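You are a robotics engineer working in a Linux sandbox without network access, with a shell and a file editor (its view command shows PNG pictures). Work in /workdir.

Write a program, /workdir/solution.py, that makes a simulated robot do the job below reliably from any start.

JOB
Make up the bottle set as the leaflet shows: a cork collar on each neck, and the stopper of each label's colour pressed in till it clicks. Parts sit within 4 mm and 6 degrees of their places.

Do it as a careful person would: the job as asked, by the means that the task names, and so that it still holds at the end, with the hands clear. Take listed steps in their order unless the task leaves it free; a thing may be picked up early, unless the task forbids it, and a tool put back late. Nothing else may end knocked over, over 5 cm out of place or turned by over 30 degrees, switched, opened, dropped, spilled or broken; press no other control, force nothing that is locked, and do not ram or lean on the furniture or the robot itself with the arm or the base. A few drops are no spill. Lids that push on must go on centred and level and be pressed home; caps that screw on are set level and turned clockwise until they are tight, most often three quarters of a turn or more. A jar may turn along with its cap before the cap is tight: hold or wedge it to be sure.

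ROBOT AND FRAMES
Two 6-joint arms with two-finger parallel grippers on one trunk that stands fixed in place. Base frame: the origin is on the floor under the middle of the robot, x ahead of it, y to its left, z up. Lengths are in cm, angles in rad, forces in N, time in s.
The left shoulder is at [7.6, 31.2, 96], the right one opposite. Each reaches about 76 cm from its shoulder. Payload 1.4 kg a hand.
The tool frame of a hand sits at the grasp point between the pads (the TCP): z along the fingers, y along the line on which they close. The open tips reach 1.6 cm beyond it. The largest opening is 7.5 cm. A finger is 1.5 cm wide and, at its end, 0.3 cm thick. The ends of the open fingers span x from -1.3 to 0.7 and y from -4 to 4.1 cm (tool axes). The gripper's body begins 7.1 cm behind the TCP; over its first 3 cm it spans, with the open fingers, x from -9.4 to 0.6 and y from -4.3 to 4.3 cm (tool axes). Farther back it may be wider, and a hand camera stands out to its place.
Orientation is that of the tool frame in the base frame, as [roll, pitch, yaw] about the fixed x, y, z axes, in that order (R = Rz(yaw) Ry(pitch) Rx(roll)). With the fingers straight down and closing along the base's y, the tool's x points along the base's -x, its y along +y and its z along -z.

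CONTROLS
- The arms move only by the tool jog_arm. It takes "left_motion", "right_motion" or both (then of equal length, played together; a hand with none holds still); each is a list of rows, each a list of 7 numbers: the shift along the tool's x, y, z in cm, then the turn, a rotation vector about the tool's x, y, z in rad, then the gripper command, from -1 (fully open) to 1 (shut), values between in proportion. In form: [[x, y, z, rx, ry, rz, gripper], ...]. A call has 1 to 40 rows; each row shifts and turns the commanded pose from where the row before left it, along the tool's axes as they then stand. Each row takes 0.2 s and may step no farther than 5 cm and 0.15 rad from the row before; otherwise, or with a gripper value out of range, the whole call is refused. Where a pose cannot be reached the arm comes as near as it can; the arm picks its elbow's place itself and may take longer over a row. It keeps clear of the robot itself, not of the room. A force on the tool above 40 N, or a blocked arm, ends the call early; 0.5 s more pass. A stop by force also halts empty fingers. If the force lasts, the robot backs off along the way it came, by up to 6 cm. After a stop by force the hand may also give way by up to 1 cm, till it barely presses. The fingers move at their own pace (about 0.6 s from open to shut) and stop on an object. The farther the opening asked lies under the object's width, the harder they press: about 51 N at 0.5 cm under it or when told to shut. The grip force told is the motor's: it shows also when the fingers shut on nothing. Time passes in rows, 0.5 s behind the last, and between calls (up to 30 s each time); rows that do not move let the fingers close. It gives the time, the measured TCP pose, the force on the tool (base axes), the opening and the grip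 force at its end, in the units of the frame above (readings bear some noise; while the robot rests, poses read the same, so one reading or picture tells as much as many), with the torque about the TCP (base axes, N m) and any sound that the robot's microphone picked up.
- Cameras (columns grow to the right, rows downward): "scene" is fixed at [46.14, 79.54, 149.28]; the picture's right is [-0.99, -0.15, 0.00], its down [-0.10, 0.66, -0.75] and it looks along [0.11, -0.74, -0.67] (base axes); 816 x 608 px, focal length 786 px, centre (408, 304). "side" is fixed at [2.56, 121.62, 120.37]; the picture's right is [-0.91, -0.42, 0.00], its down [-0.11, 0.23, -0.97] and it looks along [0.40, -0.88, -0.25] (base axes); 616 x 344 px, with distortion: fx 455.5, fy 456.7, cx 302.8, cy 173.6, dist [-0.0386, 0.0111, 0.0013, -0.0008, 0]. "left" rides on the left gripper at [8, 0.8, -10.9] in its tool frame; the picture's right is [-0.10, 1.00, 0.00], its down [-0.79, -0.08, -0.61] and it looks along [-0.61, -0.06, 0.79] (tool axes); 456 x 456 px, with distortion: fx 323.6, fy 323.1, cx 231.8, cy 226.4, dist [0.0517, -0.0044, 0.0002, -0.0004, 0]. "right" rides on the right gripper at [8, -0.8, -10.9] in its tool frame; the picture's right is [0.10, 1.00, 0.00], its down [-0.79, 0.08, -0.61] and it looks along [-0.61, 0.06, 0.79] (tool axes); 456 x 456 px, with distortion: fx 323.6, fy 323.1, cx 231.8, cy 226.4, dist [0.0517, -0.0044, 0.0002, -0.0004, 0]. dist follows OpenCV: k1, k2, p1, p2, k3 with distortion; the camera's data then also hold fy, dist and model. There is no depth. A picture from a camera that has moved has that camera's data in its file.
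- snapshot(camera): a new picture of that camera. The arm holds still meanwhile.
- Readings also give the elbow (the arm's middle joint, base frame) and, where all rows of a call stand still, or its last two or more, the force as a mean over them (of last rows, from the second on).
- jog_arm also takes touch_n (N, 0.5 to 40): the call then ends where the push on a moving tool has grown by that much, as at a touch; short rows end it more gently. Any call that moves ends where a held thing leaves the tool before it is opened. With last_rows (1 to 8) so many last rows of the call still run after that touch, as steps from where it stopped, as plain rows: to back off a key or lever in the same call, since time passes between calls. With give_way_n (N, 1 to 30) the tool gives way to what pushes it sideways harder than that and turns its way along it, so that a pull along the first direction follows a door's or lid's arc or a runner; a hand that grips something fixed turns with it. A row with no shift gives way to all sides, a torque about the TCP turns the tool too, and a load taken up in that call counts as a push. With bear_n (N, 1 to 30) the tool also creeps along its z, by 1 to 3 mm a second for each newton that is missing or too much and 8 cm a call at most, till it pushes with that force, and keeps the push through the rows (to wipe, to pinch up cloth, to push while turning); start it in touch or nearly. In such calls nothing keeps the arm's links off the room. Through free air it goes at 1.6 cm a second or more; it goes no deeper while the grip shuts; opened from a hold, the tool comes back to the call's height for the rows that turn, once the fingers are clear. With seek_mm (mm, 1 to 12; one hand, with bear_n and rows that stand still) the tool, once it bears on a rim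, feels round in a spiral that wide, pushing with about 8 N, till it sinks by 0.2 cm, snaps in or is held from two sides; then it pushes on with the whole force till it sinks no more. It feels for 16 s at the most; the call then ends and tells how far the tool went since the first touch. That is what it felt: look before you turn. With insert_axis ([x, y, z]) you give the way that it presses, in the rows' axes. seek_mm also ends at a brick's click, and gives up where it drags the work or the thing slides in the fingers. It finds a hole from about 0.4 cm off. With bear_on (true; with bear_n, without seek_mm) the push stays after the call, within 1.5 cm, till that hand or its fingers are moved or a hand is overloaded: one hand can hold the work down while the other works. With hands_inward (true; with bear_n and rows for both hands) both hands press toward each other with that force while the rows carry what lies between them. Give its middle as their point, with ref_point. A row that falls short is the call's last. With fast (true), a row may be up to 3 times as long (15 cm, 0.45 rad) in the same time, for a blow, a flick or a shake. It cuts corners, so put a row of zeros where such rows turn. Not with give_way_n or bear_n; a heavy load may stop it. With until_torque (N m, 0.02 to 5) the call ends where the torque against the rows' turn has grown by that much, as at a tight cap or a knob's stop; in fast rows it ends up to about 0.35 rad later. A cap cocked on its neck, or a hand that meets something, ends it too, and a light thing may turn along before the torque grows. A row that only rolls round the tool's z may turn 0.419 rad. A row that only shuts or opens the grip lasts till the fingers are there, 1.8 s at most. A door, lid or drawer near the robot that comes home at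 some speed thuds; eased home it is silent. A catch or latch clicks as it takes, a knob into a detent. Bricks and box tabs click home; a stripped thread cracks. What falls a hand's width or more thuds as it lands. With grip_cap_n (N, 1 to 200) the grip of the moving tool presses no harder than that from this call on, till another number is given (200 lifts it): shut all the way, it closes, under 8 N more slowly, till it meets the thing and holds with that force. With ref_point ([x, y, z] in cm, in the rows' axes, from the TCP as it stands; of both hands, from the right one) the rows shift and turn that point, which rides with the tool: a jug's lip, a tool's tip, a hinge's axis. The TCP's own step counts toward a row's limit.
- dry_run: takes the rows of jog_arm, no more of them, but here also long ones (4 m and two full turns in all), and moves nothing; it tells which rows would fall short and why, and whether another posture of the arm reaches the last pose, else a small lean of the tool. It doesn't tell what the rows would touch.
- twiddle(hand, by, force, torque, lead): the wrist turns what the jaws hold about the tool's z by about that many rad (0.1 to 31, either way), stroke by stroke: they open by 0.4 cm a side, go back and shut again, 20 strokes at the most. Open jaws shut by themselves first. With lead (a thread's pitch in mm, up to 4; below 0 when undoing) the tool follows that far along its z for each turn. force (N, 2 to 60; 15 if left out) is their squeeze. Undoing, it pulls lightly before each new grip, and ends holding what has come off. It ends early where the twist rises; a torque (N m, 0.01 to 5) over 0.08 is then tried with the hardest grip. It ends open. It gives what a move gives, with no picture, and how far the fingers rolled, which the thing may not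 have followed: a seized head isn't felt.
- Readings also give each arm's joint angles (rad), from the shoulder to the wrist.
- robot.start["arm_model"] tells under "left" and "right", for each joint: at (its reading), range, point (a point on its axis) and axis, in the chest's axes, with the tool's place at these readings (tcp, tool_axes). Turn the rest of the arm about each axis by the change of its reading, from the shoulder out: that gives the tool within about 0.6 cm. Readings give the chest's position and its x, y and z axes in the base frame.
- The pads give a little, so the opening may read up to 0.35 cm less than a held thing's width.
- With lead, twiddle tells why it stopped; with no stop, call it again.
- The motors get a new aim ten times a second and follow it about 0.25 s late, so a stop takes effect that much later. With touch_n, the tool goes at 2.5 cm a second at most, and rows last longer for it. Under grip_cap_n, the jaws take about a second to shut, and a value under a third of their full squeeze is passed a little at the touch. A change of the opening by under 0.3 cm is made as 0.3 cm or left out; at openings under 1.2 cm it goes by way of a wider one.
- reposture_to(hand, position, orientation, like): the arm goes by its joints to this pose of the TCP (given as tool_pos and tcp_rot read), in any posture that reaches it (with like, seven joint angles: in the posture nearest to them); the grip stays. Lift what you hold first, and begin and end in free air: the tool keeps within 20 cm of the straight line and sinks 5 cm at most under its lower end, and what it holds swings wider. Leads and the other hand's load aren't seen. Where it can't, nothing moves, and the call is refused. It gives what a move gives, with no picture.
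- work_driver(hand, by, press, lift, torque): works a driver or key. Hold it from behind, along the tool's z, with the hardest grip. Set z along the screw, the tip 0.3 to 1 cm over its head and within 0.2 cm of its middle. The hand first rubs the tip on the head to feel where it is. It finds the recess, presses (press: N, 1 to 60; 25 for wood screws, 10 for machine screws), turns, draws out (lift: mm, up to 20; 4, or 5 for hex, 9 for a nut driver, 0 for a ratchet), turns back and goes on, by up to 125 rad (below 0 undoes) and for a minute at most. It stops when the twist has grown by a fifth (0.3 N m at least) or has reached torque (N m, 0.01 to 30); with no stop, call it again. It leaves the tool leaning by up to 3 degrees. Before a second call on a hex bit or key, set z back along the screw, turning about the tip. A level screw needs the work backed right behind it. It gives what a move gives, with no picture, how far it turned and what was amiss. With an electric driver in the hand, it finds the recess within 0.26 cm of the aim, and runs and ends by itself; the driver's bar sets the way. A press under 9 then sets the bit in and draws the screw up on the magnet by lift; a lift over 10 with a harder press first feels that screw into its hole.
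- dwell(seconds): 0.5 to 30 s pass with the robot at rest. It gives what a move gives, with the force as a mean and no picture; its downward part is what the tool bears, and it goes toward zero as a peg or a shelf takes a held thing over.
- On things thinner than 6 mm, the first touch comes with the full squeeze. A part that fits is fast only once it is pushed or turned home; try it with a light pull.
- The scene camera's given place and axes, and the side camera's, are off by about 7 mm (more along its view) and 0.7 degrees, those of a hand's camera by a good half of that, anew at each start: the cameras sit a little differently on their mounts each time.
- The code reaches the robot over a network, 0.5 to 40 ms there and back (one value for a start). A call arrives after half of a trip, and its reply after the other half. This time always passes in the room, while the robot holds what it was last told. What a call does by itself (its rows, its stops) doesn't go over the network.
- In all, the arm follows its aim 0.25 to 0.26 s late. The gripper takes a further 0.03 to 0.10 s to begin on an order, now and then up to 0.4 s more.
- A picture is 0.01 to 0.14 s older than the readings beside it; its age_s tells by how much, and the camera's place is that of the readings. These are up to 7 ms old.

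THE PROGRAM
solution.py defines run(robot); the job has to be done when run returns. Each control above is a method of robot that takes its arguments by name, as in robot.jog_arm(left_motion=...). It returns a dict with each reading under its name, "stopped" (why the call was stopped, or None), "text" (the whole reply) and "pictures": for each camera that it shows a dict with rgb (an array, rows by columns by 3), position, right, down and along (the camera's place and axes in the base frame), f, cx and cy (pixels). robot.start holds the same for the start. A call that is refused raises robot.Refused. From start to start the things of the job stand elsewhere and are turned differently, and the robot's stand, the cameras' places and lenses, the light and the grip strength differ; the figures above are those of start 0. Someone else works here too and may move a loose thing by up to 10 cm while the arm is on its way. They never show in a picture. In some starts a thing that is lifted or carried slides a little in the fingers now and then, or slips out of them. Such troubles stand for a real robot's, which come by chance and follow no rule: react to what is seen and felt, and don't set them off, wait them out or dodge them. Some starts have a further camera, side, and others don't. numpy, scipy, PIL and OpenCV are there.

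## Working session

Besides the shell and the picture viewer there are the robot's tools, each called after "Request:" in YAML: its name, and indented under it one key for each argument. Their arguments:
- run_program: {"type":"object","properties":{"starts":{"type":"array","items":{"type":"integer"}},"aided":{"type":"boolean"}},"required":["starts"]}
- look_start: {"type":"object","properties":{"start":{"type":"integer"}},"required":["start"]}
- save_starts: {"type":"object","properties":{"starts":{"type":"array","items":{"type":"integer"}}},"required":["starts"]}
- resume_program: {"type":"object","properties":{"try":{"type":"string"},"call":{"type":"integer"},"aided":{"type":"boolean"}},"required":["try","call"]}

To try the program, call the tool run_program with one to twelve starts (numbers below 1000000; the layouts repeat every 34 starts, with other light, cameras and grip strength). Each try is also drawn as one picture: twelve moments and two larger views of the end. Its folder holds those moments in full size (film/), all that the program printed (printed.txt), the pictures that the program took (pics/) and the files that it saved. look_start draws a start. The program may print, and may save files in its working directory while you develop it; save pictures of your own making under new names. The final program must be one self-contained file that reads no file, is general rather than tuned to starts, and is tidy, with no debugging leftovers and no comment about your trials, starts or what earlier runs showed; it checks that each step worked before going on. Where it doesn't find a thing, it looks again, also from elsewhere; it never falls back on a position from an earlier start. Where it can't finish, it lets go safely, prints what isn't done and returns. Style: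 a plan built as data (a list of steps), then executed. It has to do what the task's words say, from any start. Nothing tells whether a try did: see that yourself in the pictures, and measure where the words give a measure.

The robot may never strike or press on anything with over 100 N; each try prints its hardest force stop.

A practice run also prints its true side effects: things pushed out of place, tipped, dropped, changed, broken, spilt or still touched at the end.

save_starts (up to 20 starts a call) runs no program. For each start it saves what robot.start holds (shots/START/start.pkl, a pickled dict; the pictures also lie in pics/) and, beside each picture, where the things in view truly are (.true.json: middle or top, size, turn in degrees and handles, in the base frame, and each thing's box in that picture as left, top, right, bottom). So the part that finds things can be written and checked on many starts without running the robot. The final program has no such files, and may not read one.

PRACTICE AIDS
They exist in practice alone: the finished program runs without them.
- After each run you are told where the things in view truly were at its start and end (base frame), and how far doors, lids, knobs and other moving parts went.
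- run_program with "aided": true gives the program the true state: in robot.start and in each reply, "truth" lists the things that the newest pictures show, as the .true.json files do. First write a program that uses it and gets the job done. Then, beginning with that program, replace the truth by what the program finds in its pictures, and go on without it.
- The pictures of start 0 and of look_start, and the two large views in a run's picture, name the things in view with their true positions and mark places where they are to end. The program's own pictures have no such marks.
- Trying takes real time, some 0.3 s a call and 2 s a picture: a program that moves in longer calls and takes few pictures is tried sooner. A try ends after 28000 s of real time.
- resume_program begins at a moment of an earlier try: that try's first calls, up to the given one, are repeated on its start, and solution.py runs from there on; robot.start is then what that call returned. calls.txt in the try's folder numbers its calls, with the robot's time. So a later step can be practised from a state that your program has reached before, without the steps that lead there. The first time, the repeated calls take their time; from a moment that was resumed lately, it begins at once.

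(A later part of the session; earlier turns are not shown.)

```bash
cd /workdir; cat src/1_geometry.py src/2_shapes.py src/3_belief.py
```

```text
"""Makes up the bottle set: bottles into the stand, a collar on each neck, the stoppers pressed home.

One Gaussian belief holds the errors of both arms and all cameras together with the poses of the
things. Every picture refines it by fitting the outlines of the things to the edges that it shows.
Lengths are in cm, angles in rad, and poses are 4 x 4 matrices.
"""
import copy
import itertools
from dataclasses import dataclass, field, replace

import cv2
import numpy as np
from scipy.linalg import block_diag
from scipy.spatial import ConvexHull
from scipy.spatial.transform import Rotation

# ------------------------------------------------------------------ geometry

X, Y, Z = np.eye(3)
TABLE_HEIGHT = 74.0
SIDES = {"left": 1, "right": -1}
JOINT_LOW = np.array([-2.583, -1.536, 0.035, -1.536, 0.035, -2.059])
JOINT_HIGH = np.array([3.019, 2.059, 3.054, 1.536, 3.107, 2.059])
FINGERS_DOWN = np.diag([-1.0, 1.0, -1.0])
HALF_TURN = np.diag([-1.0, -1.0, 1.0, 1.0])
FULL_OPENING = 7.5


class Setback(Exception):
    """A step did not work out; the message says how."""


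class Obstruction(Setback):
    """An arm could not go the way that was chosen for it."""


class DeadEnd(Setback):
    """As things stand, trying again would not help."""


def turn(vector):
    return cv2.Rodrigues(np.asarray(vector, float))[0]


def turn_vector(rotation):
    return Rotation.from_matrix(rotation).as_rotvec()


def pose(position=(0, 0, 0), rotation=np.eye(3)):
    matrix = np.eye(4)
    matrix[:3, :3], matrix[:3, 3] = rotation, position
    return matrix


def inverse(matrix):
    return pose(-matrix[:3, 3] @ matrix[:3, :3], matrix[:3, :3].T)


def carry(matrix, points):
    return np.asarray(points) @ matrix[:3, :3].T + matrix[:3, 3]


def shifted(matrix, shift):
    return pose(matrix[:3, 3] + shift, matrix[:3, :3])


def length(vectors):
    return np.linalg.norm(vectors, axis=-1)


def unit(vectors):
    return vectors / (length(vectors)[..., None] + 1e-12)


def skew(v):
    return np.array([[0, -v[2], v[1]], [v[2], 0, -v[0]], [-v[1], v[0], 0]])


def twists(point, axes):
    """Motions about the origin for shifts along three axes, then turns about them through a point."""
    return np.block([[axes, skew(point) @ axes], [np.zeros((3, 3)), axes]])


def twists_at(point, motions):
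    """Restates motions about the origin as the shift of a point and the turn about it."""
    return np.vstack([motions[:3] - skew(point) @ motions[3:], motions[3:]])


def tool_rotation(heading, pitch):
    """Fingers down, then raised by the pitch toward the heading."""
    return turn(Z * heading) @ turn(-Y * pitch) @ FINGERS_DOWN


def arm_root(side):
    return np.array([6.0, 30.0 * side, 92.0])


def forward(side, joints):
    """The tool's pose, and a point and the direction of each joint's axis."""
    axes = (-side * Z, Y, Y, Y, side * Z, -side * X)
    links = ((2, 0, 4), (0, 0, 26.4), (24.5, 0, 6), (7.4, 0, 0), (3.5, 0, 0), (13.13, 0, -4.4))
    angles = joints - np.array([0, 0, 1, 0, 1, 0]) * np.pi / 2
    position, rotation, points, directions = arm_root(side), np.eye(3), [], []
    for axis, link, angle in zip(axes, links, angles):
        points.append(position)
        directions.append(rotation @ axis)
        rotation = rotation @ turn(axis * angle)
        position = position + rotation @ link
    return pose(position, rotation @ turn(Y * np.pi / 2)), np.array(points), np.array(directions)


def backward(side, tool):
    """The joint angles for a tool pose; a stretched arm where it is a little too short, and None beyond that."""
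    wrist = carry(tool, (-4.4, 0, -16.63)) - arm_root(side) - 4 * Z
    swing = np.arctan2(wrist[1], wrist[0])
    local = turn(-Z * swing) @ tool[:3, :3]
    pitch, yaw = np.arctan2(-local[2, 2], local[0, 2]), np.arcsin(np.clip(local[1, 2], -1, 1))
    out, up = np.hypot(*wrist[:2]) - 2 - 7.4 * np.cos(pitch), wrist[2] + 7.4 * np.sin(pitch)
    upper, fore = 26.4, np.hypot(24.5, 6)
    cosine = (out ** 2 + up ** 2 - upper ** 2 - fore ** 2) / (2 * upper * fore)
    if not -1 < cosine < 1.06:
        return None
    bend = np.arccos(min(cosine, 0.997))
    shoulder = np.arctan2(out, up) - np.arctan2(fore * np.sin(bend), upper + fore * np.cos(bend))
    elbow = bend + np.arctan2(6, 24.5)
    rest = (turn(Y * pitch) @ turn(Z * yaw)).T @ local[:, 1]
    return np.array([-side * swing, shoulder, elbow, pitch - shoulder - elbow + np.pi / 2,
                     np.pi / 2 + side * yaw, -side * np.arctan2(rest[2], rest[1])])


def joint_margin(joints):
    return min((joints - JOINT_LOW).min(), (JOINT_HIGH - joints).min())


def gravity_torques(tool, points, directions):
    """Rough torques (N m) of the links' weights about the joints."""
    masses = ((points[1:3].mean(0), 1.4), (points[2:4].mean(0), 1.0), (points[4], 0.45),
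              (points[5], 0.4), (carry(tool, (-4, 0, -9)), 0.7))
    torques = np.zeros(6)
    for last, (centre, mass) in enumerate(masses, 2):
        lever = centre - points[:last]
        torques[:last] += 0.0981 * mass * (lever[:, 0] * directions[:last, 1] - lever[:, 1] * directions[:last, 0])
    return torques


# ------------------------------------------------------------------ shapes

@dataclass
class Tube:
    """A cylinder about the z axis, with or without a bore."""
    radius: float
    low: float
    high: float
    bore: float = 0.0

    def depth(self, origins, rays, grow):
        """The share of each ray that runs inside."""
        def wall(radius):
            square = (rays[:, :2] ** 2).sum(1) + 1e-12
            middle = -(origins[:, :2] * rays[:, :2]).sum(1) / square
            half = np.sqrt(np.maximum(middle ** 2 - ((origins[:, :2] ** 2).sum(1) - radius ** 2) / square, 0))
            return middle - half, middle + half

        low, high = (self.low - grow - origins[:, 2]) / rays[:, 2], (self.high + grow - origins[:, 2]) / rays[:, 2]
        enter, leave = wall(self.radius + grow)
        enter = np.maximum(np.maximum(enter, np.minimum(low, high)), 0)
        leave = np.minimum(np.minimum(leave, np.maximum(low, high)), 1)
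        if not self.bore:
            return leave - enter
        bore_enter, bore_leave = wall(self.bore - grow)
        return leave - enter - np.maximum(np.minimum(leave, bore_leave) - np.maximum(enter, bore_enter), 0)

    def distance(self, points):
        out = np.hypot(points[..., 0], points[..., 1]) - self.radius
        up = np.maximum(self.low - points[..., 2], points[..., 2] - self.high)
        return np.hypot(np.maximum(out, 0), np.maximum(up, 0)) + np.minimum(np.maximum(out, up), 0)


class Hull:
    """The convex body around some corners."""

    def __init__(self, corners):
        self.planes = np.unique(ConvexHull(np.array(list(corners), float)).equations.round(6), axis=0)

    def depth(self, origins, rays, grow):
        """The share of each ray that runs inside."""
        slope = rays @ self.planes[:, :3].T + 1e-12
        hits = (grow - self.planes[:, 3] - origins @ self.planes[:, :3].T) / slope
        return np.where(slope > 0, hits, 1).min(1).clip(max=1) - np.where(slope < 0, hits, 0).max(1).clip(0)

    def distance(self, points):
        return (points @ self.planes[:, :3].T + self.planes[:, 3]).max(-1)


def ring(radius, height, centre=0.0, count=36):
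    """Points on a level circle, and the steps from each to the next."""
    angles = np.arange(count) * 2 * np.pi / count
    spokes = radius * np.c_[np.cos(angles), np.sin(angles), np.zeros(count)]
    return spokes + (centre, 0, height), np.cross(Z, spokes) * 2 * np.pi / count


def line(start, end, spacing=0.7):
    """Points on a straight line, and the steps from each to the next."""
    span = np.subtract(end, start)
    count = max(1, round(length(span) / spacing))
    return start + np.outer(np.arange(count) + 0.5, span / count), np.tile(span / count, (count, 1))


def front(radius, *heights):
    """Points on the side of a round part that faces along x."""
    return np.array([(radius * np.cos(angle), radius * np.sin(angle), z) for angle in (-0.8, 0, 0.8) for z in heights])


@dataclass(eq=False)
class Shape:
    """What a thing fills, the edges that it shows, its patches of one colour, and the tilts that it can rest at.

    Walls are the flanks of its round parts.
    """
    name: str
    solids: list
    edges: list = field(default_factory=list)
    walls: list = field(default_factory=list)
    patches: list = field(default_factory=list)
    tilts: tuple = (0.0,)
    radius: float = 0.0
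    height: float = 0.0

    def outline(self, eye):
        pieces = list(self.edges)
        for (radius, low, high), sign in itertools.product(self.walls, (1, -1)):
            angle = np.arctan2(eye[1], eye[0]) + sign * np.arccos(radius / max(radius, np.hypot(*eye[:2])))
            flank = radius * np.array([np.cos(angle), np.sin(angle), 0])
            pieces.append(line(flank + Z * low, flank + Z * high, 0.3))
        return tuple(np.vstack(part) for part in zip(*pieces))

    def hides(self, points, eye, grow=0.0):
        rays = eye - points + 1e-9
        return np.max([solid.depth(points, rays, grow) for solid in self.solids], 0) * length(rays) > 0.15

    def distance(self, points):
        return np.min([solid.distance(points) for solid in self.solids], 0)

    def resting(self, tilt, heading, place=(0.0, 0.0)):
        """The pose on the table, tilted toward a heading, with the middle over a place."""
        rotation = turn(Z * heading) @ turn(Y * tilt)
        middle = rotation @ Z * self.height / 2
        lowest = min((points @ rotation[2]).min() for points, _ in self.edges) if tilt else 0.0
        return pose((place[0] - middle[0], place[1] - middle[1], TABLE_HEIGHT - lowest), rotation)


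def board(name, size, holes, hole_radius):
    """A block with a row of holes along its x axis."""
    x, y, top = size[0] / 2, size[1] / 2, size[2]
    edges = [ring(hole_radius, top, centre) for centre in holes]
    for sign, z in itertools.product((1, -1), (0.05, top)):
        edges += [line((0.3 - x, sign * y, z), (x - 0.3, sign * y, z)), line((sign * x, 0.3 - y, z), (sign * x, y - 0.3, z))]
    between = np.r_[holes, holes[-1] - holes[0] + holes[1]] - (holes[1] - holes[0]) / 2
    patches = [np.array([(u, v, top) for u in between.clip(1 - x, x - 1) for v in (0.9 - y, 0, y - 0.9)]),
               np.array([(u, v, top) for u in holes for v in (-0.3 * hole_radius, 0.3 * hole_radius)]),
               np.array([(u, v, 0) for u in holes for v in (-y - 3, y + 3)] + [(-x - 3, 0, 0), (x + 3, 0, 0)])]
    return Shape(name, [Hull(itertools.product((-x, x), (-y, y), (0, top)))], edges, [], patches,
                 radius=np.hypot(x, y), height=top)


def leaflet():
    """The leaning board, known by its outline and its dark drawings of the stand; the origin is mid front foot."""
    def face(*spots):
        return np.array([(across, 0.495 * up - 0.03, 0.869 * up) for across, up in spots])

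    frames = ((-21, 21, 0.1, 30.5), (7.55, 19.85, 5.35, 8.3))
    edges = [line(a, b, 1.0) for left, right, low, high in frames
             for a, b in itertools.pairwise(face((left, low), (right, low), (right, high), (left, high), (left, low)))]
    drawings = face((10.6, 6), (10.6, 7.6), (13.6, 6), (13.6, 7.6), (16.6, 6), (16.6, 7.6), (-4.5, 6.3), (3, 5.2), (5, 5))
    paper = face((-3, 2.5), (3, 2.5), (10, 3.5), (17, 3.5), (10, 10.3), (17, 10.3), (-3, 12.7), (3, 12.7), (-15, 1.5))
    body = Hull((x, y, z) for x in (-21, 21) for y, z in ((0, 0), (19.3, 0), (15.1, 26.5)))
    return Shape("leaflet", [body], edges, [], [drawings, paper], radius=29.0, height=26.5)


def gripper(opening):
    """The hand in the tool's frame; its edges are those that its own camera sees of the fingers."""
    half = opening / 2
    solids, edges = [Hull(itertools.product((-9.4, 0.7), (-8, 8), (-10, -6.2)))], []
    for sign in (1, -1):
        def finger(*corners):
            return [(x, sign * (half + y), z) for x, y, z in corners]

        tip = finger((0.7, 0, 1.3), (0.7, 0.25, 1.3), (-0.5, 0, 1.6), (-0.5, 0.25, 1.6))
        waist = finger((0.7, 0, -1.3), (0.7, 0.66, -1.3), (-2.7, 0, -1.3), (-2.7, 0.5, -1.3))
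        root = finger((0.7, 0, -7.1), (0.7, 3.1, -7.1), (-7, 0, -7.1), (-7, 2, -7.1))
        solids += [Hull(tip + waist), Hull(waist + root)]
        inner = finger((-0.984, 0, 1), (-1.846, 0, 0), (-3.663, 0, -3), (-4.453, 0, -4))
        outer = finger((0.7, 0.253, 1), (0.7, 0.66, -1.3), (0.7, 2.211, -5))
        edges += [line(a, b, 0.25) for edge in (inner, outer) for a, b in itertools.pairwise(edge)]
    return Shape("gripper", solids, edges)


HOLES = (-11.4, -3.8, 3.8, 11.4)
STAND = board("stand", (30.95, 7.57, 3.0), HOLES, 2.19)
HOLDER = board("holder", (24.4, 4.78, 2.4), (-9.3, -3.1, 3.1, 9.3), 1.05)
LEAFLET = leaflet()
TRUNK = Shape("trunk", [Hull(itertools.product((-5, 18), (-44, 44), (80, 87.5))), Tube(4.0, 86, 160)], radius=50.0)
BOTTLE = Shape("bottle", [Tube(2.05, 0, 7.75), Tube(1.2, 7.75, 11.15)],
               [ring(2.09, 0.29), ring(2.12, 3.0), ring(2.1, 6.56), ring(1.265, 11.18)],
               [(2.09, 0.5, 2.8), (2.115, 3.2, 6.4), (2.065, 6.8, 7.4), (1.25, 8.4, 11.0)],
               [front(2.12, 3.6, 4.8, 6.0), front(1.25, 8.6, 9.5, 10.4)], (0.0, np.pi / 2), radius=2.1, height=11.2)
COLLAR = Shape("collar", [Tube(2.02, 0.1, 1.22, bore=1.4)],
               [ring(2.05, 0.12), ring(2.04, 1.24), ring(1.37, 1.24), ring(1.4, 0.07)], [(2.05, 0.2, 1.1)],
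               [np.vstack([ring(1.7, 1.3, count=8)[0], front(2.05, 0.7)])], (0.0, np.pi / 2), radius=2.05, height=1.3)
STOPPER = Shape("stopper", [Tube(0.9, 0.1, 2.0), Tube(1.47, 2.0, 3.35)],
                [ring(0.925, 0.17, count=24), ring(1.5, 1.88), ring(1.45, 3.4)],
                [(0.94, 0.3, 1.75), (1.555, 2.15, 3.15)],
                [np.vstack([ring(0.9, 3.4, count=4)[0], front(1.56, 2.4, 3.0)]), front(0.94, 0.4, 0.8)],
                (0.0, 1.24, np.pi), radius=1.56, height=3.4)


# ------------------------------------------------------------------ belief

class Belief:
    """A joint Gaussian over everything uncertain, handed out in blocks."""

    def __init__(self):
        self.mean, self.cov = np.zeros(0), np.zeros((0, 0))

    def claim(self, sigma, mean=0.0):
        block = slice(len(self.mean), len(self.mean) + len(sigma))
        self.mean = np.r_[self.mean, np.zeros(len(sigma)) + mean]
        self.cov = block_diag(self.cov, np.diag(np.square(sigma)))
        return block

    def reset(self, block, sigma):
        self.mean[block] = 0
        self.cov[block, :] = self.cov[:, block] = 0
        self.loosen(block, sigma)

    def loosen(self, block, sigma):
        """Adds doubt: sigma is one figure for each number, or a matrix with a column for each cause."""
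        causes = np.diag(sigma) if np.ndim(sigma) == 1 else sigma
        self.cov[block, block] += causes @ causes.T


class Frame:
    """An uncertain pose that rides on a parent frame, or stands in the room."""

    def __init__(self, belief, parent=None, home=np.eye(4), sigma=np.zeros(6)):
        self.belief, self.parent, self.home = belief, parent, home
        self.block = belief.claim(sigma)

    def attach(self, parent, home, sigma):
        self.parent, self.home = parent, home
        self.belief.reset(self.block, sigma)

    def local(self):
        error = self.belief.mean[self.block]
        return pose(self.home[:3, 3] + error[:3], turn(error[3:]) @ self.home[:3, :3])

    def pose(self):
        return self.parent.pose() @ self.local() if self.parent else self.local()

    def position(self):
        return self.pose()[:3, 3]

    def motions(self):
        """How the frame moves with each number of the belief."""
        motions = self.parent.motions() if self.parent else np.zeros((6, len(self.belief.mean)))
        motions[:, self.block] += twists(self.position(), self.parent.pose()[:3, :3] if self.parent else np.eye(3))
        return motions


class Thing(Frame):
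    """A thing on the table, in a hand or on another thing; its paints are the colours of its shape's patches."""

    def __init__(self, belief, shape, colour="", paints=()):
        super().__init__(belief)
        self.shape, self.paints, self.name = shape, paints, f"{colour} {shape.name}".strip()
        self.rivals, self.sightings, self.missed = [], 0, False

    def rides(self, other):
        return self.parent is other or (isinstance(self.parent, Thing) and self.parent.rides(other))

    def doubt(self):
        """Allows that the thing sits high or askew in its seat."""
        self.belief.loosen(self.block, (0.1, 0.1, 0.6, 0.08, 0.08, 0))

    def middle(self):
        return carry(self.pose(), Z * self.shape.height / 2)


class Linkage:
    """Where an arm's tool truly is, given what its motors read.

    The errors are those of the arm's root, and for each joint an offset, a yield under the arm's
    weight, play toward the side that it is pushed to, and a remainder that is new after each move.
    An offset that bends the wrist goes with a shift of the root, which leaves the fingertips in place.
    """
    ROOT = (0, 0, -0.2, 0, -0.0165, 0), (0.25, 0.35, 0.15, 0.004, 0.006, 0.005)
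    OFFSET = (0.004, 0.003, 0.002, 0, 0, 0), (0.006, 0.005, 0.005, 0.005, 0.03, 0.05)
    BENT_WRIST = (1.3, 0, -0.24, 0, 0, 0, 0, 0, 0, 0.054, 0, 0)
    YIELD = (0, 0.0008, 0.0004, 0.0045, 0.016, 0), (0, 0.0003, 0.0006, 0.002, 0.007, 0.004)
    PLAY = (-0.0029, -0.00065, -0.0003, -0.0005, -0.0014, -0.0009), (0.0008,) * 6
    REMAINDER = (0.0008, 0.0007, 0.0008, 0.0012, 0.0012, 0.0012)

    def __init__(self, belief, side):
        self.belief, self.side = belief, side
        self.root = Frame(belief, None, pose(arm_root(side) + self.ROOT[0][:3], turn(self.ROOT[0][3:])), self.ROOT[1])
        self.terms = [belief.claim(sigma, mean) for mean, sigma in (self.OFFSET, self.YIELD, self.PLAY)]
        self.terms.append(belief.claim(self.REMAINDER))
        belief.loosen(slice(self.root.block.start, self.terms[0].stop), np.c_[list(self.BENT_WRIST)])
        self.joints = self.factors = None

    def observe(self, joints, pushed):
        if self.joints is not None and np.abs(joints - self.joints).max() > 0.001:
            self.belief.reset(self.terms[-1], self.REMAINDER)
        self.joints, self.factors = joints, self.factors_at(joints, pushed)

    def doubt(self):
        """Takes back some of what has been learned about the joints."""
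        self.belief.loosen(self.terms[0], (0.005, 0.005, 0.005, 0.012, 0.015, 0.02))
        self.belief.loosen(self.terms[1], (0, 0, 0, 0.003, 0.01, 0.02))

    def factors_at(self, joints, pushed):
        return 1.0, gravity_torques(*forward(self.side, joints)), pushed, 1.0

    def errors(self, factors):
        return sum(self.belief.mean[term] * factor for term, factor in zip(self.terms, factors))

    def mounting(self):
        return self.root.pose() @ pose(-arm_root(self.side))

    def pose_at(self, joints):
        return self.mounting() @ forward(self.side, joints + self.errors(self.factors))[0]

    def pose(self):
        return self.pose_at(self.joints)

    def joint_motions(self):
        _, points, directions = forward(self.side, self.joints + self.errors(self.factors))
        mounting = self.mounting()
        directions = directions @ mounting[:3, :3].T
        return np.vstack([np.cross(carry(mounting, points), directions).T, directions.T])

    def motions(self):
        motions, by_joint = self.root.motions(), self.joint_motions()
        for term, factor in zip(self.terms, self.factors):
            motions[:, term] += by_joint * factor
        return motions

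    def solve(self, tool, pushed=None):
        """What the motors must read for the tool to be there; rough unless the joints' push is given."""
        joints = backward(self.side, inverse(self.mounting()) @ tool)
        if joints is None:
            return None
        readings = joints - self.errors((*self.factors[:2], 0, 0))
        return readings if pushed is None else joints - self.errors(self.factors_at(readings, pushed)[:3])
```

```bash
cd /workdir; cat src/4_tracking.py src/5_finding.py; cat exp/dev.py
```

```text
# ------------------------------------------------------------------ pictures

PAINTS = {  # ranges of log(red / green), log(blue / green) and log(brightness), all against the table's colour
    "red": ((0.3, 1.6), (-0.15, 0.15), (-1.6, 0.2)),
    "black": ((-0.03, 0.1), (-0.1, 0.05), (-2.3, -0.9)),
    "white": ((-0.05, 0.06), (-0.08, 0.05), (-0.7, 0.6)),
    "yellow": ((0.05, 0.3), (-2.2, -0.6), (-1.3, 0.3)),
    "green": ((-0.7, -0.1), (-0.7, -0.08), (-1.7, -0.7)),
    "brown": ((0.16, 0.7), (-0.7, -0.06), (-1.8, -0.9)),
    "blue": ((-0.35, 0.02), (0.2, 1.0), (-1.7, -0.6)),
    "clear": ((-0.1, 0.02), (-0.1, 0.02), (-0.9, 0.1)),
    "cork": ((0.12, 0.33), (-0.46, -0.16), (-1.7, -0.1)),
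    "dark wood": ((0.08, 0.32), (-0.3, -0.05), (-1.0, -0.3)),
    "pale wood": ((0.1, 0.25), (-0.38, -0.12), (-0.35, 0.05)),
    "hollow": ((0.15, 0.45), (-0.5, -0.08), (-2.8, -1.0)),
    "ink": ((0.08, 0.45), (-0.45, -0.04), (-2.4, -0.7)),
    "table": ((-0.04, 0.06), (-0.07, 0.05), (-0.9, 0.4)),
    "brass": ((0.1, 0.22), (-0.8, -0.36), (-1.2, 0.1)),
}
WORK_AREA = ((12.0, 84.0), (-70.0, 70.0))


def table_grid(spacing):
    xs, ys = np.meshgrid(*(np.arange(low, high, spacing) for low, high in WORK_AREA))
    return np.c_[xs.ravel(), ys.ravel(), np.full(xs.size, TABLE_HEIGHT)]


class Picture:
    """One picture, with the lens that took it and the uncertain frame of its camera."""

    def __init__(self, data, camera):
        self.camera, self.rgb = camera, np.asarray(data["rgb"])
        self.size = np.array(self.rgb.shape[1::-1])
        self.focal = np.array([data["f"], data.get("fy", data["f"])])
        self.centre = np.array([data["cx"], data["cy"]]) - 0.5
        self.distortion = data.get("dist", (0.0, 0.0))[:2]
        self.smooth = cv2.GaussianBlur(self.rgb.astype(np.float32), (0, 0), 0.6)
        self.ridges, self.tints, self.likenesses = None, None, {}

    def pixels(self, local):
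        """Projects points that are given in the camera's frame."""
        flat = local[..., :2] / np.maximum(local[..., 2:], 0.5)
        square = np.minimum((flat ** 2).sum(-1, keepdims=True), 2)
        return flat * (1 + square * (self.distortion[0] + square * self.distortion[1])) * self.focal + self.centre

    def project(self, points):
        return self.pixels(carry(inverse(self.camera.pose()), points))

    def slopes(self, points):
        """Pixels of the points, and how they change as the points shift."""
        pixels = self.project(points + np.vstack([np.zeros(3), 1e-3 * np.eye(3)])[:, None])
        return pixels[0], np.moveaxis(pixels[1:] - pixels[0], 0, -1) / 1e-3

    def covers(self, points, border=5):
        local = carry(inverse(self.camera.pose()), points)
        pixels = self.pixels(local)
        return (local[..., 2] > 3) & ((pixels > border) & (pixels < self.size - 1 - border)).all(-1)

    def sample(self, pixels, image=None, method=cv2.INTER_LINEAR):
        image = self.smooth if image is None else image
        flat = pixels.reshape(-1, 2).astype(np.float32)
        grid = np.resize(flat, (len(flat) // 4096 + 1, min(len(flat), 4096), 2))
        values = cv2.remap(image, grid, None, method, borderMode=cv2.BORDER_REPLICATE)
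        return values.reshape(-1, *image.shape[2:])[:len(flat)].reshape(*pixels.shape[:-1], *image.shape[2:])

    def likeness(self, paint, points):
        """How like a paint the picture is where the points lie, from 0 to 1."""
        if self.tints is None:
            grid = table_grid(1.0)
            colours = np.vstack([self.sample(self.project(grid))[self.covers(grid)], self.smooth[::40, ::40].reshape(-1, 3)])
            colours = colours[np.argsort(np.ptp(np.log(colours + 4), axis=1).clip(0.45), kind="stable")[:len(colours) * 2 // 3]]
            shades = self.smooth / np.median(colours[colours.sum(1) >= np.median(colours.sum(1))], 0).clip(1) + 0.05
            self.tints = np.log(np.dstack([shades[..., 0] / shades[..., 1], shades[..., 2] / shades[..., 1], shades.mean(2)]))
        if paint not in self.likenesses:
            low, high = np.transpose(PAINTS[paint])
            beyond = (self.tints - self.tints.clip(low, high)) / (0.05, 0.06, 0.2)
            self.likenesses[paint] = np.exp(-0.5 * (beyond ** 2).sum(2)).astype(np.float32)
        return self.sample(self.project(points), self.likenesses[paint])

    def nearest_edges(self, pixels, along, radius):
        """Offset and contrast of the likeliest edge across each piece of outline."""
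        steps = np.arange(-radius - 1, radius + 1.01, 0.5)
        across = pixels[:, None] + (along[:, ::-1] * (-1, 1))[:, None] * steps[:, None]
        strips = [self.sample(across + k * along[:, None], method=cv2.INTER_CUBIC) for k in (-1.2, 0, 1.2)]
        profile = sum(strips) / 3
        slope = length(profile[:, 2:] - profile[:, :-2])
        skewed = length(strips[2] - strips[0])[:, 1:-1] / 2.4
        contrast = np.maximum(slope - 1.5 * skewed, 0) / (profile[:, 1:-1].mean(2) + 25)
        peaks = (slope[:, 1:-1] >= slope[:, 2:]) & (slope[:, 1:-1] > slope[:, :-2])
        merit = peaks * np.sqrt(contrast[:, 1:-1]) * np.exp(-0.5 * (steps[2:-2] / (0.7 * radius)) ** 2)
        rows, best = np.arange(len(pixels)), merit.argmax(1) + 1
        before, peak, after = (slope[rows, best + k] for k in (-1, 0, 1))
        seen = merit.max(1) > 0
        offset = steps[best + 1] + 0.25 * (before - after) / np.minimum(before - 2 * peak + after, -1e-6)
        return np.where(seen, offset, 0), contrast[rows, best] * seen

    def edge_scores(self, pixels, along):
        """How well an edge of the right direction runs within a pixel or two of each place."""
        if self.ridges is None:
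            tone = np.log(self.smooth + 25)
            dx, dy = cv2.Sobel(tone, cv2.CV_32F, 1, 0) / 8, cv2.Sobel(tone, cv2.CV_32F, 0, 1) / 8
            xx, xy, yy = (cv2.GaussianBlur((a * b).sum(2), (0, 0), 0.8) for a, b in ((dx, dx), (dx, dy), (dy, dy)))
            angles = (np.arange(8) * np.pi / 8).astype(np.float32)
            slopes = [np.sqrt(np.abs(xx * s * s - 2 * xy * s * c + yy * c * c)) for s, c in zip(np.sin(angles), np.cos(angles))]
            self.ridges = np.zeros((8, *xx.shape), np.float32)
            for k in range(8):
                edge = np.maximum(slopes[k] - 1.5 * slopes[k - 4], 0)
                edge /= edge + 0.06
                self.ridges[k] = cv2.GaussianBlur(cv2.dilate(edge, np.ones((3, 3))), (0, 0), 1.0) - cv2.blur(edge, (21, 21))
        direction = np.rint(np.arctan2(along[..., 1], along[..., 0]) * 8 / np.pi).astype(int) % 8
        spot = np.rint(pixels).astype(int).clip(0, self.size - 1)
        return self.ridges[direction, spot[..., 1], spot[..., 0]]


def hidden(points, eye, blockers, owner=None):
    """Which points lie behind a blocker as seen from the eye."""
    covered = np.zeros(len(points), bool)
    for blocker in blockers:
        back = inverse(blocker.pose())
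        covered |= blocker.shape.hides(carry(back, points), carry(back, eye), 0.0 if blocker is owner else 0.2)
    return covered


class Trace:
    """The part of a thing's outline that a picture should show, and how it lies to the picture's edges."""

    def __init__(self, picture, thing, blockers):
        self.picture, self.thing = picture, thing
        place, eye = thing.pose(), picture.camera.position()
        own_eye = carry(inverse(place), eye)
        points, steps = thing.shape.outline(own_eye)
        facing = ~thing.shape.hides(points, own_eye) if thing in blockers else np.ones(len(points), bool)
        shown = facing & picture.covers(carry(place, points))
        if shown.any():
            shown[shown] = ~hidden(carry(place, points[shown]), eye, [b for b in blockers if b is not thing])
        self.points, self.steps, self.share = points[shown], steps[shown], shown.sum() / facing.sum()
        self.support, self.crowding = 0.0, 1.0
        self.end_on = bool(thing.shape.walls) and abs(unit(own_eye - Z * thing.shape.height / 2)[2]) > 0.96
        if thing.shape.walls:
            self.crowding = self.overlaps(place)

    def overlaps(self, place):
        """How many pieces of the outline fall on each piece in the picture, so that no edge counts twice."""
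        pixels = self.picture.project(carry(place, self.points))
        spans = self.picture.project(carry(place, self.points + self.steps * 0.01)) * 100 - pixels * 100
        apart, along = pixels[:, None] - pixels, unit(spans)
        beside = (apart * along[:, ::-1] * (-1, 1)).sum(2)
        ahead = np.abs((apart * along).sum(2)) / (length(spans) + 1e-6)
        return (np.exp(-(beside / 2) ** 2) * (1 - ahead).clip(0)).sum(1)

    def aim(self):
        """Projects the outline as now believed; the slopes are for a motion of the thing against the camera."""
        place = self.thing.pose()
        arms = self.points @ place[:3, :3].T
        self.pixels, slopes = self.picture.slopes(arms + place[:3, 3])
        along = np.einsum("nij,nj->ni", slopes, self.steps @ place[:3, :3].T)
        self.along, self.weights = unit(along), np.minimum(length(along) / 4, 1) / self.crowding
        self.slopes = np.concatenate([slopes, np.cross(arms[:, None], slopes)], 2)
        self.motions = twists_at(place[:3, 3], self.thing.motions() - self.picture.camera.motions())

    def measure(self, radius):
        self.aim()
        self.offsets, contrast = self.picture.nearest_edges(self.pixels, self.along, radius)
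        self.sharpness = np.clip(contrast / 0.08, 0, 1) ** 2
        self.across = np.einsum("ni,nij->nj", self.along[:, ::-1] * (-1, 1), self.slopes)
        agreement = self.sharpness / (1 + (self.offsets / 0.9) ** 4)
        self.support = agreement @ self.weights / (self.weights.sum() + 2)
        return self.support


def fit(belief, traces, prior, radii):
    """Moves the mean till the outlines lie on the edges; returns the drop in covariance and the strain on the prior."""
    depths = [0.004 * np.r_[trace.thing.middle() - trace.picture.camera.position(), 0, 0, 0] for trace in traces]
    scatter = block_diag(*(np.diag(np.square([0.015] * 3 + [0.002] * 3)) + np.outer(depth, depth) for depth in depths))
    for radius in radii:
        for trace in traces:
            trace.measure(radius)
        motions = np.vstack([trace.motions for trace in traces])
        cross = belief.cov @ motions.T
        spread, start = motions @ cross + scatter, motions @ (prior - belief.mean)
        moves = np.zeros(len(start))
        for _ in range(5):
            blocks, pulls = [], []
            for trace, move in zip(traces, moves.reshape(-1, 6)):
                misfit = (trace.offsets - trace.across @ move) / (0.3 * radius)
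                weighted = trace.across.T * (trace.weights * trace.sharpness / (1 + misfit ** 2) / (0.3 * radius) ** 2)
                blocks.append(weighted @ trace.across)
                pulls.append(weighted @ trace.offsets)
            information = block_diag(*blocks)
            blend = np.linalg.inv(np.eye(len(start)) + information @ spread)
            pull = blend @ (np.concatenate(pulls) - information @ start)
            moves = start + spread @ pull
        belief.mean = prior + cross @ pull
    drop = cross @ blend @ information @ cross.T
    return (drop + drop.T) / 2, pull @ spread @ pull


def likely_means(belief, traces, count=3):
    """Tries the belief's widest doubts on a grid; returns the means that put the outlines best on edges."""
    for trace in traces:
        trace.aim()
    values, vectors = np.linalg.eigh(belief.cov)
    root = vectors * np.sqrt(values.clip(0))
    pick = slice(None, None, 1 + sum(len(trace.points) for trace in traces) // 250)
    slopes = np.vstack([trace.slopes[pick] @ (trace.motions @ root) for trace in traces])
    pixels, along, weights = (np.concatenate([getattr(trace, name)[pick] for trace in traces])
                              for name in ("pixels", "along", "weights"))
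    flat = slopes.reshape(-1, len(root))
    values, vectors = np.linalg.eigh(flat.T @ flat / len(pixels))
    widths, modes = np.sqrt(values[:-4:-1].clip(1e-6)), vectors[:, :-4:-1]
    reach = np.minimum(3 * widths / 2.5, 24).astype(int)
    axes = [np.linspace(-3, 3, 2 * steps + 1) * (steps > 0) for steps in reach]
    grid = np.stack(np.meshgrid(*axes), -1).reshape(-1, 3)
    grid = grid[length(grid) <= 3.05]
    flow = (slopes @ modes).astype(np.float32)
    scores = np.concatenate([traces[0].picture.edge_scores(pixels + np.einsum("gk,nik->gni", part, flow), along) @ weights
                             for part in np.array_split(grid, 1 + len(grid) // 4000)])
    scores = scores / weights.sum() - 0.003 * length(grid) ** 2
    means = []
    while len(means) < count and np.isfinite(scores.max()):
        best = grid[scores.argmax()]
        means.append(belief.mean + root @ modes @ best)
        scores[length((grid - best) * widths) < 6] = -np.inf
    return means


def track(picture, things, blockers, least=0.4):
    """Updates the belief with the things that the picture bears out; returns the traces of all in view."""
    belief = picture.camera.belief

    def traces_of(chosen):
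        return [trace for trace in (Trace(picture, thing, blockers) for thing in chosen) if len(trace.points) >= 12]

    prior, traces = belief.mean.copy(), traces_of(things)
    best, best_merit = prior, -np.inf
    for mean in likely_means(belief, traces) if traces else []:
        belief.mean = mean
        traces = traces_of(things)
        if traces:
            strain = fit(belief, traces, prior, (5, 3, 2))[1]
            merit = sum((trace.measure(2) - 0.2) * trace.weights.sum() for trace in traces) - 0.2 * strain
            if merit > best_merit:
                best, best_merit = belief.mean, merit
    belief.mean = best
    traces = traces_of(things)
    borne_out = [trace for trace in traces if trace.measure(2) > least]
    if borne_out:
        belief.cov = belief.cov - fit(belief, borne_out, prior, (2, 2))[0]
    else:
        belief.mean = prior
    for trace in traces:
        trace.measure(2)
    return {trace.thing: trace for trace in traces}


# ------------------------------------------------------------------ finding

def facing(places, eye):
    """Spins poses of a round part about its axis till their x axis faces the eye."""
    axes, toward = places[:, :3, 2], eye - places[:, :3, 3]
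    fronts = unit(toward - axes * (toward * axes).sum(1, keepdims=True))
    spun = places.copy()
    spun[:, :3, 0], spun[:, :3, 1] = fronts, np.cross(axes, fronts)
    return spun


def spread_over(places, points):
    """The points as each of many poses carries them."""
    return points @ places[:, :3, :3].transpose(0, 2, 1) + places[:, None, :3, 3]


def paint_match(picture, thing, blockers):
    """How well the patches that the picture should show of a thing have their colours, and no rival's."""
    eye = picture.camera.position()
    place = facing(thing.pose()[None], eye)[0] if thing.shape.walls else thing.pose()
    matches = []
    for patch, *paints in zip(thing.shape.patches, thing.paints, *thing.rivals):
        points = carry(place, patch)
        shown = picture.covers(points) & ~hidden(points, eye, blockers, thing)
        if shown.mean() > 0.3:
            matches.append([picture.likeness(paint, points[shown]).mean() for paint in paints])
    if not matches:
        return 0.3
    own, *rivals = np.prod(matches, 0) ** (1 / len(matches))
    return own * (0.3 if max(rivals, default=0) > own + 0.05 else 1)


def steep(picture, points):
    """Whether the camera looks down on the points steeply enough to tell small things apart."""
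    return unit(picture.camera.position() - points)[..., 2] > 0.42


def table_share(picture, centre, radius, blockers):
    """How much of a ring on the table looks like table, of the part in view; None if too little is."""
    points = ring(radius, TABLE_HEIGHT, count=24)[0] + (centre[0], centre[1], 0)
    shown = picture.covers(points) & ~hidden(points, picture.camera.position(), blockers)
    return picture.likeness("table", points[shown]).mean() if shown.sum() >= 6 else None


def rough_merits(picture, thing, places):
    """A quick rating of many poses of about the same tilt, by colours and edges."""
    eye, shape = picture.camera.position(), thing.shape
    places = facing(places, eye) if shape.walls else places
    own_eye, colours = carry(inverse(places[len(places) // 2]), eye), np.ones(len(places))
    for patch, paint in zip(shape.patches, thing.paints):
        colours *= (0.1 + 0.9 * picture.likeness(paint, spread_over(places, patch)).mean(1)) ** (1 / len(thing.paints))
    likely = np.flatnonzero(colours > max(0.25, 0.6 * colours.max()))
    merits = np.zeros(len(places))
    points, steps = shape.outline(own_eye)
    shown = np.flatnonzero(~shape.hides(points, own_eye))
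    shown = shown[::1 + len(shown) // 48]
    for some in np.array_split(likely, 1 + len(likely) // 5000) if len(likely) else []:
        starts = spread_over(places[some], points[shown])
        pixels = picture.project(starts)
        along = picture.project(spread_over(places[some], (points + 0.1 * steps)[shown])) - pixels
        inside = ((pixels > 0) & (pixels < picture.size)).all(-1)
        merits[some] = colours[some] * (0.15 + (picture.edge_scores(pixels, along) * inside).mean(1))
    return merits


def resting_places(picture, thing, tilt, blockers, reach):
    """Batches of the poses in view in which a thing could rest, within reach of where it was last."""
    shape, eye = thing.shape, picture.camera.position()
    if shape is LEAFLET:
        spacing, headings = 0.8, np.radians(np.arange(-111, -68, 3))
    elif not shape.walls:
        spacing, headings = 1.0, np.radians(np.arange(0, 180, 5))
    else:
        spacing, headings = 0.4, np.radians(np.arange(0, 360, 15)) if 0 < tilt < np.pi else [0.0]
    grid = table_grid(spacing)
    grid = grid[length(grid[:, :2] - thing.position()[:2]) < reach]
    for blocker in blockers:
        if blocker.shape in (STAND, HOLDER) and shape.walls and thing.missed:
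            grid[blocker.shape.distance(carry(inverse(blocker.pose()), grid + Z)) < 0, 2] += blocker.shape.height
    middles = grid + Z * (carry(shape.resting(tilt, 0), Z * shape.height / 2)[2] - TABLE_HEIGHT)
    seen = picture.covers(middles, 0)
    if shape.walls:
        seen[seen] = steep(picture, middles[seen]) & ~hidden(middles[seen] + Z * 0.5, eye, blockers)
    for heading in headings if seen.any() else []:
        places = np.tile(shape.resting(tilt, heading), (seen.sum(), 1, 1))
        places[:, :3, 3] += grid[seen] - Z * TABLE_HEIGHT
        yield places


def slack(shape, place, shift, turning):
    """Doubts of a resting pose: along the table, and about the vertical where that shows."""
    return shift, shift, 0.0, 0.0, 0.0, 0.0 if shape.walls and abs(place[2, 2]) > 0.9 else turning


def clashes(thing, other, eye):
    """Whether a thing would stand in another, or be one with a thing of its kind as the eye sees them."""
    lines_of_sight = unit(np.array([thing.middle(), other.middle()]) - eye) * length(thing.middle() - eye)
    return (other.shape.distance(carry(inverse(other.pose()), thing.middle())) < 0.4
            or (other.shape is thing.shape and length(lines_of_sight[0] - lines_of_sight[1]) < thing.shape.radius))


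def examine(picture, thing, place, blockers):
    """Fits a thing to the picture from a rough pose, leaving the belief alone; returns a merit and the fitted pose."""
    scratch, shape = Belief(), thing.shape
    view, trial = copy.copy(picture), Thing(scratch, shape, paints=thing.paints)
    view.camera, trial.rivals = Frame(scratch, None, picture.camera.pose()), thing.rivals
    if shape is STAND and place[:3, 0] @ thing.pose()[:3, 0] < 0:
        place = place @ HALF_TURN
    trial.attach(None, place, slack(shape, place, *((0.5, 0.12) if shape.walls else (1.0, 0.05))))
    others, shown = [blocker for blocker in blockers if not blocker.rides(thing)], [trial]
    for rider in (blocker for blocker in blockers if blocker.rides(thing)):
        shown.append(Thing(scratch, rider.shape))
        shown[-1].attach(trial, inverse(thing.pose()) @ rider.pose(), np.zeros(6))
    trace = track(view, [trial], others + shown, least=0.2).get(trial)
    if trace is None or any(clashes(trial, other, view.camera.position()) for other in others):
        return 0.0, place
    merit = trace.support * paint_match(view, trial, others + shown) * min(1, trace.share / (0.8 if shape.walls else 0.55))
    around = table_share(view, trial.middle(), shape.radius + 1.5, others + shown) if shape.walls else None
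    return merit * (1 if around is None else min(1, around / 0.6)), trial.pose()


def find(picture, thing, blockers, tilts, reach):
    """The merit and pose of the best match for a thing in a picture."""
    found = []
    for tilt in tilts:
        merits, places = [np.zeros(0)], [np.zeros((0, 4, 4))]
        for batch in resting_places(picture, thing, tilt, blockers, reach):
            rated = rough_merits(picture, thing, batch)
            best = np.argsort(-rated)[:300]
            merits.append(rated[best])
            places.append(batch[best])
        merits, places = np.concatenate(merits), np.concatenate(places)
        marks = spread_over(places, np.array([[0, 0, 0], Z * thing.shape.height]))
        for _ in range(4):
            if merits.max(initial=0) > 0.1:
                best = merits.argmax()
                found.append(examine(picture, thing, places[best], blockers))
                merits[length(marks - marks[best]).max(1) < 1.5] = 0
        if any(merit > 0.7 for merit, _ in found):
            break
    return max(found, key=lambda match: match[0], default=(0.0, None))




# ---- development logging
import time as _time, pickle as _pickle
_log = open("log.txt", "w")
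_state = dict(n=0, t=0.0, job=None, truth={})
np.set_printoptions(precision=2, suppress=True, linewidth=200)
_print = print
def L(*a):
    _print("%6.1f" % _state["t"], *a, file=_log, flush=True)
def print(*a):
    L("PRINT", *a); _print("%.0f" % _state["t"], " ".join(map(str, a)).split(": ", 1)[-1][:70])
def _wrap(cls, name, before=None, after=None):
    f = getattr(cls, name)
    def g(self, *a, **k):
        if before: before(self, *a, **k)
        r = f(self, *a, **k)
        if after: after(self, r, *a, **k)
        return r
    setattr(cls, name, g)
def _took(self, r, reply):
    _state["t"] = reply.get("t", _state["t"])
    heard = [l for l in reply["text"].splitlines() if l.startswith("heard")]
    if "out of reach" in reply["text"] or reply.get("stopped"): L("TEXT", reply["text"][:400].replace("\n", " | "))
    if heard or reply.get("stopped"): L("   ", self.name, heard, reply.get("stopped"))
_wrap(Arm, "take", after=_took)
_track = track
def track(picture, things, blockers, least=0.4):
    r = _track(picture, things, blockers, least)
    if _state["job"] and picture.camera.belief is _state["job"].belief:
        _state["pic"] = picture; _state.setdefault("traces", {}).update(r)
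    return r
def _short(t): return t.name.replace(" bottle", "B").replace(" stopper", "S").replace("cork collar", "C%d" % (_state["job"].scene.collars.index(t) if t.shape is COLLAR else 0))
def _looked(self, r, camera):
    pic, traces = _state["pic"], _state.pop("traces", {})
    _state["n"] += 1
    L("look %d %s" % (_state["n"], camera), " ".join("%s:%.2f%s" % (_short(t), tr.support, "!" * int(t.missed)) for t, tr in traces.items() if tr.share > 0.3),
      "NEW " + " ".join("%s%s%s" % (_short(t), t.middle(), "" if t.pose()[2, 2] > 0.9 else "tilt%.0f" % np.degrees(np.arccos(t.pose()[2, 2]))) for t in r) if r else "")
    for arm in self.arms:
        if arm.load and arm.name == camera:
            h = arm.load.local(); L("     hold", carry(h, Z * GRIP_HEIGHT[arm.load.shape.name]), "pitch %.1f" % np.degrees(np.arctan2(-h[0, 2], -h[2, 2])), "w", arm.width)
    sc = 2 if camera != "scene" else 1.5
    im = cv2.resize(pic.rgb, None, fx=sc, fy=sc, interpolation=cv2.INTER_CUBIC)[..., ::-1].copy()
    for t in self.things:
        if t.sightings:
            tr = Trace(pic, t, self.blockers(pic))
            if len(tr.points) > 3:
                tr.measure(2)
                for u, o, s in zip(tr.pixels, tr.offsets, tr.sharpness):
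                    cv2.circle(im, tuple(((u + .5) * sc - .5).round().astype(int)), 1, (0, 255, 0) if s > .4 and abs(o) < 1 else (0, 0, 255), -1)
                cv2.putText(im, "%s %.2f" % (_short(t), tr.support), tuple((tr.pixels.mean(0) * sc).astype(int)), 0, .45, (255, 0, 255), 1)
    cv2.imwrite("o%03d.jpg" % _state["n"], im, [cv2.IMWRITE_JPEG_QUALITY, 85])
_wrap(Scene, "look", after=_looked)
_wrap(Thing, "doubt", before=lambda self: L("DOUBT", self.name))
_wrap(Linkage, "doubt", before=lambda self: L("DOUBT", self.side, self.joints))
def _made(self, r, robot): _state["job"] = self
_wrap(Job, "__init__", after=_made)
def _surveyed(self, r):
    L("SURVEY plate %.2f" % self.scene.plate_evidence, "stand yaw %.0f" % np.degrees(np.arctan2(*self.scene.stand.pose()[1::-1, 0])), " ".join("%s%s*%d" % (_short(t), t.middle()[:2], t.sightings) for t in self.scene.things))
_wrap(Job, "survey", after=_surveyed)
def _visit(self, v, step, *a):
    L("VISIT", step.words, v.arm.name, "held" if v.arm.load else "take", "pitch %.0f" % np.degrees(np.arctan2(-v.hold[0, 2], -v.hold[2, 2])), "cost %.1f open %.1f ahead %.1f lean %.0f" % (v.cost, v.opening, -carry(inverse(v.hold), PINCH)[0], np.degrees(np.arcsin(v.work()[2, 1]))), "at", v.spot.place[:3, 3], "q", v.arm.linkage.solve(v.work()), "cpu %.0f" % _time.process_time())
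    _state["step"] = step
_wrap(Job, "next_visit", after=_visit)
def _st(name):
    def after(self, r, *a, **k):
        st = _state.get("step")
        L("    ", name, "off", st.offset() if st and st.base and self.load else "", "F", np.array(self.reply[self.name + "_contact_force"]), "c-q", ((self.command - self.joints) * 1e3).round().astype(int), *(["arg", a[-1]] if name == "set_opening" else []), "w", self.width)
    _wrap(Arm, name, after=after)
for _n in ("line_up", "sink", "lean_to", "set_opening"): _st(_n)
def _lined(self, r, point, goal, tol): L("      miss", self.crossing(point, goal)[0])
_wrap(Arm, "line_up", after=_lined)
def _glided(self, r, *goals, **k):
    e = inverse(goals[-1]) @ self.pose(); st = _state.get("step")
    L("     glide err", self.pose()[:3, 3] - goals[-1][:3, 3], "%.1fdeg" % np.degrees(length(turn_vector(e[:3, :3]))), "F", np.array(self.reply[self.name + "_contact_force"]), *(["off", st.offset()] if st and st.base and self.load and length(st.offset()) < 7 else []))
_wrap(Arm, "glide", after=_glided)
_run = run
def run(robot):
    _run(robot)
    j = _state["job"]
    L("END", [(a.name, j.belief.mean[a.linkage.terms[0]], a.extra_friction * 1e3) for a in j.arms])
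    _print("end t=%.0f looks=%d cpu=%.0f" % (_state["t"], _state["n"], _time.process_time()))

# ---- recording for offline replay
import io as _io
_rec = []
def _record(self, r, reply):
    n = self.name
    _rec.append(dict(t=_state["t"], arm=n, c=self.command.copy(), q=self.joints.copy(), F=reply[n + "_contact_force"], M=reply[n + "_torque"], w=self.width,
                     load=self.load.shape.name if self.load else None, tag=_state.get("tag"), pose=self.pose()))
_wrap(Arm, "take", after=_record)
for _n in ("line_up", "sink", "press", "ease", "set_opening", "glide", "sync"):
    _wrap(Arm, _n, before=lambda self, *a, _n=_n, **k: _state.update(tag=_n), after=lambda self, *a, **k: _state.update(tag=None))
class _Pick(_pickle.Pickler):
    def persistent_id(self, o):
        if o is _state["job"].scene.robot: return "None"
        if isinstance(o, dict) and "text" in o and "pictures" in o: return "None"
        if isinstance(o, (type, Shape)):
            for k, v in globals().items():
                if v is o and not k.startswith("_"): return k
_Pic = Picture.__init__
def _newpic(self, data, camera):
    _Pic(self, data, camera)
    job = _state["job"]
    if job:
        d = {k: v for k, v in data.items() if k != "rgb"}; d["png"] = cv2.imencode(".png", np.asarray(data["rgb"]))[1].tobytes()
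        name = next(k for k, v in job.scene.cameras.items() if v is camera)
        with open("s%03d.pkl" % (_state["n"] + 1), "wb") as f: _Pick(f).dump((job.scene, name, d, _state["t"]))
Picture.__init__ = _newpic
_run2 = run
def run(robot):
    try: _run2(robot)
    finally: _pickle.dump(_rec, open("rec.pkl", "wb"))
```

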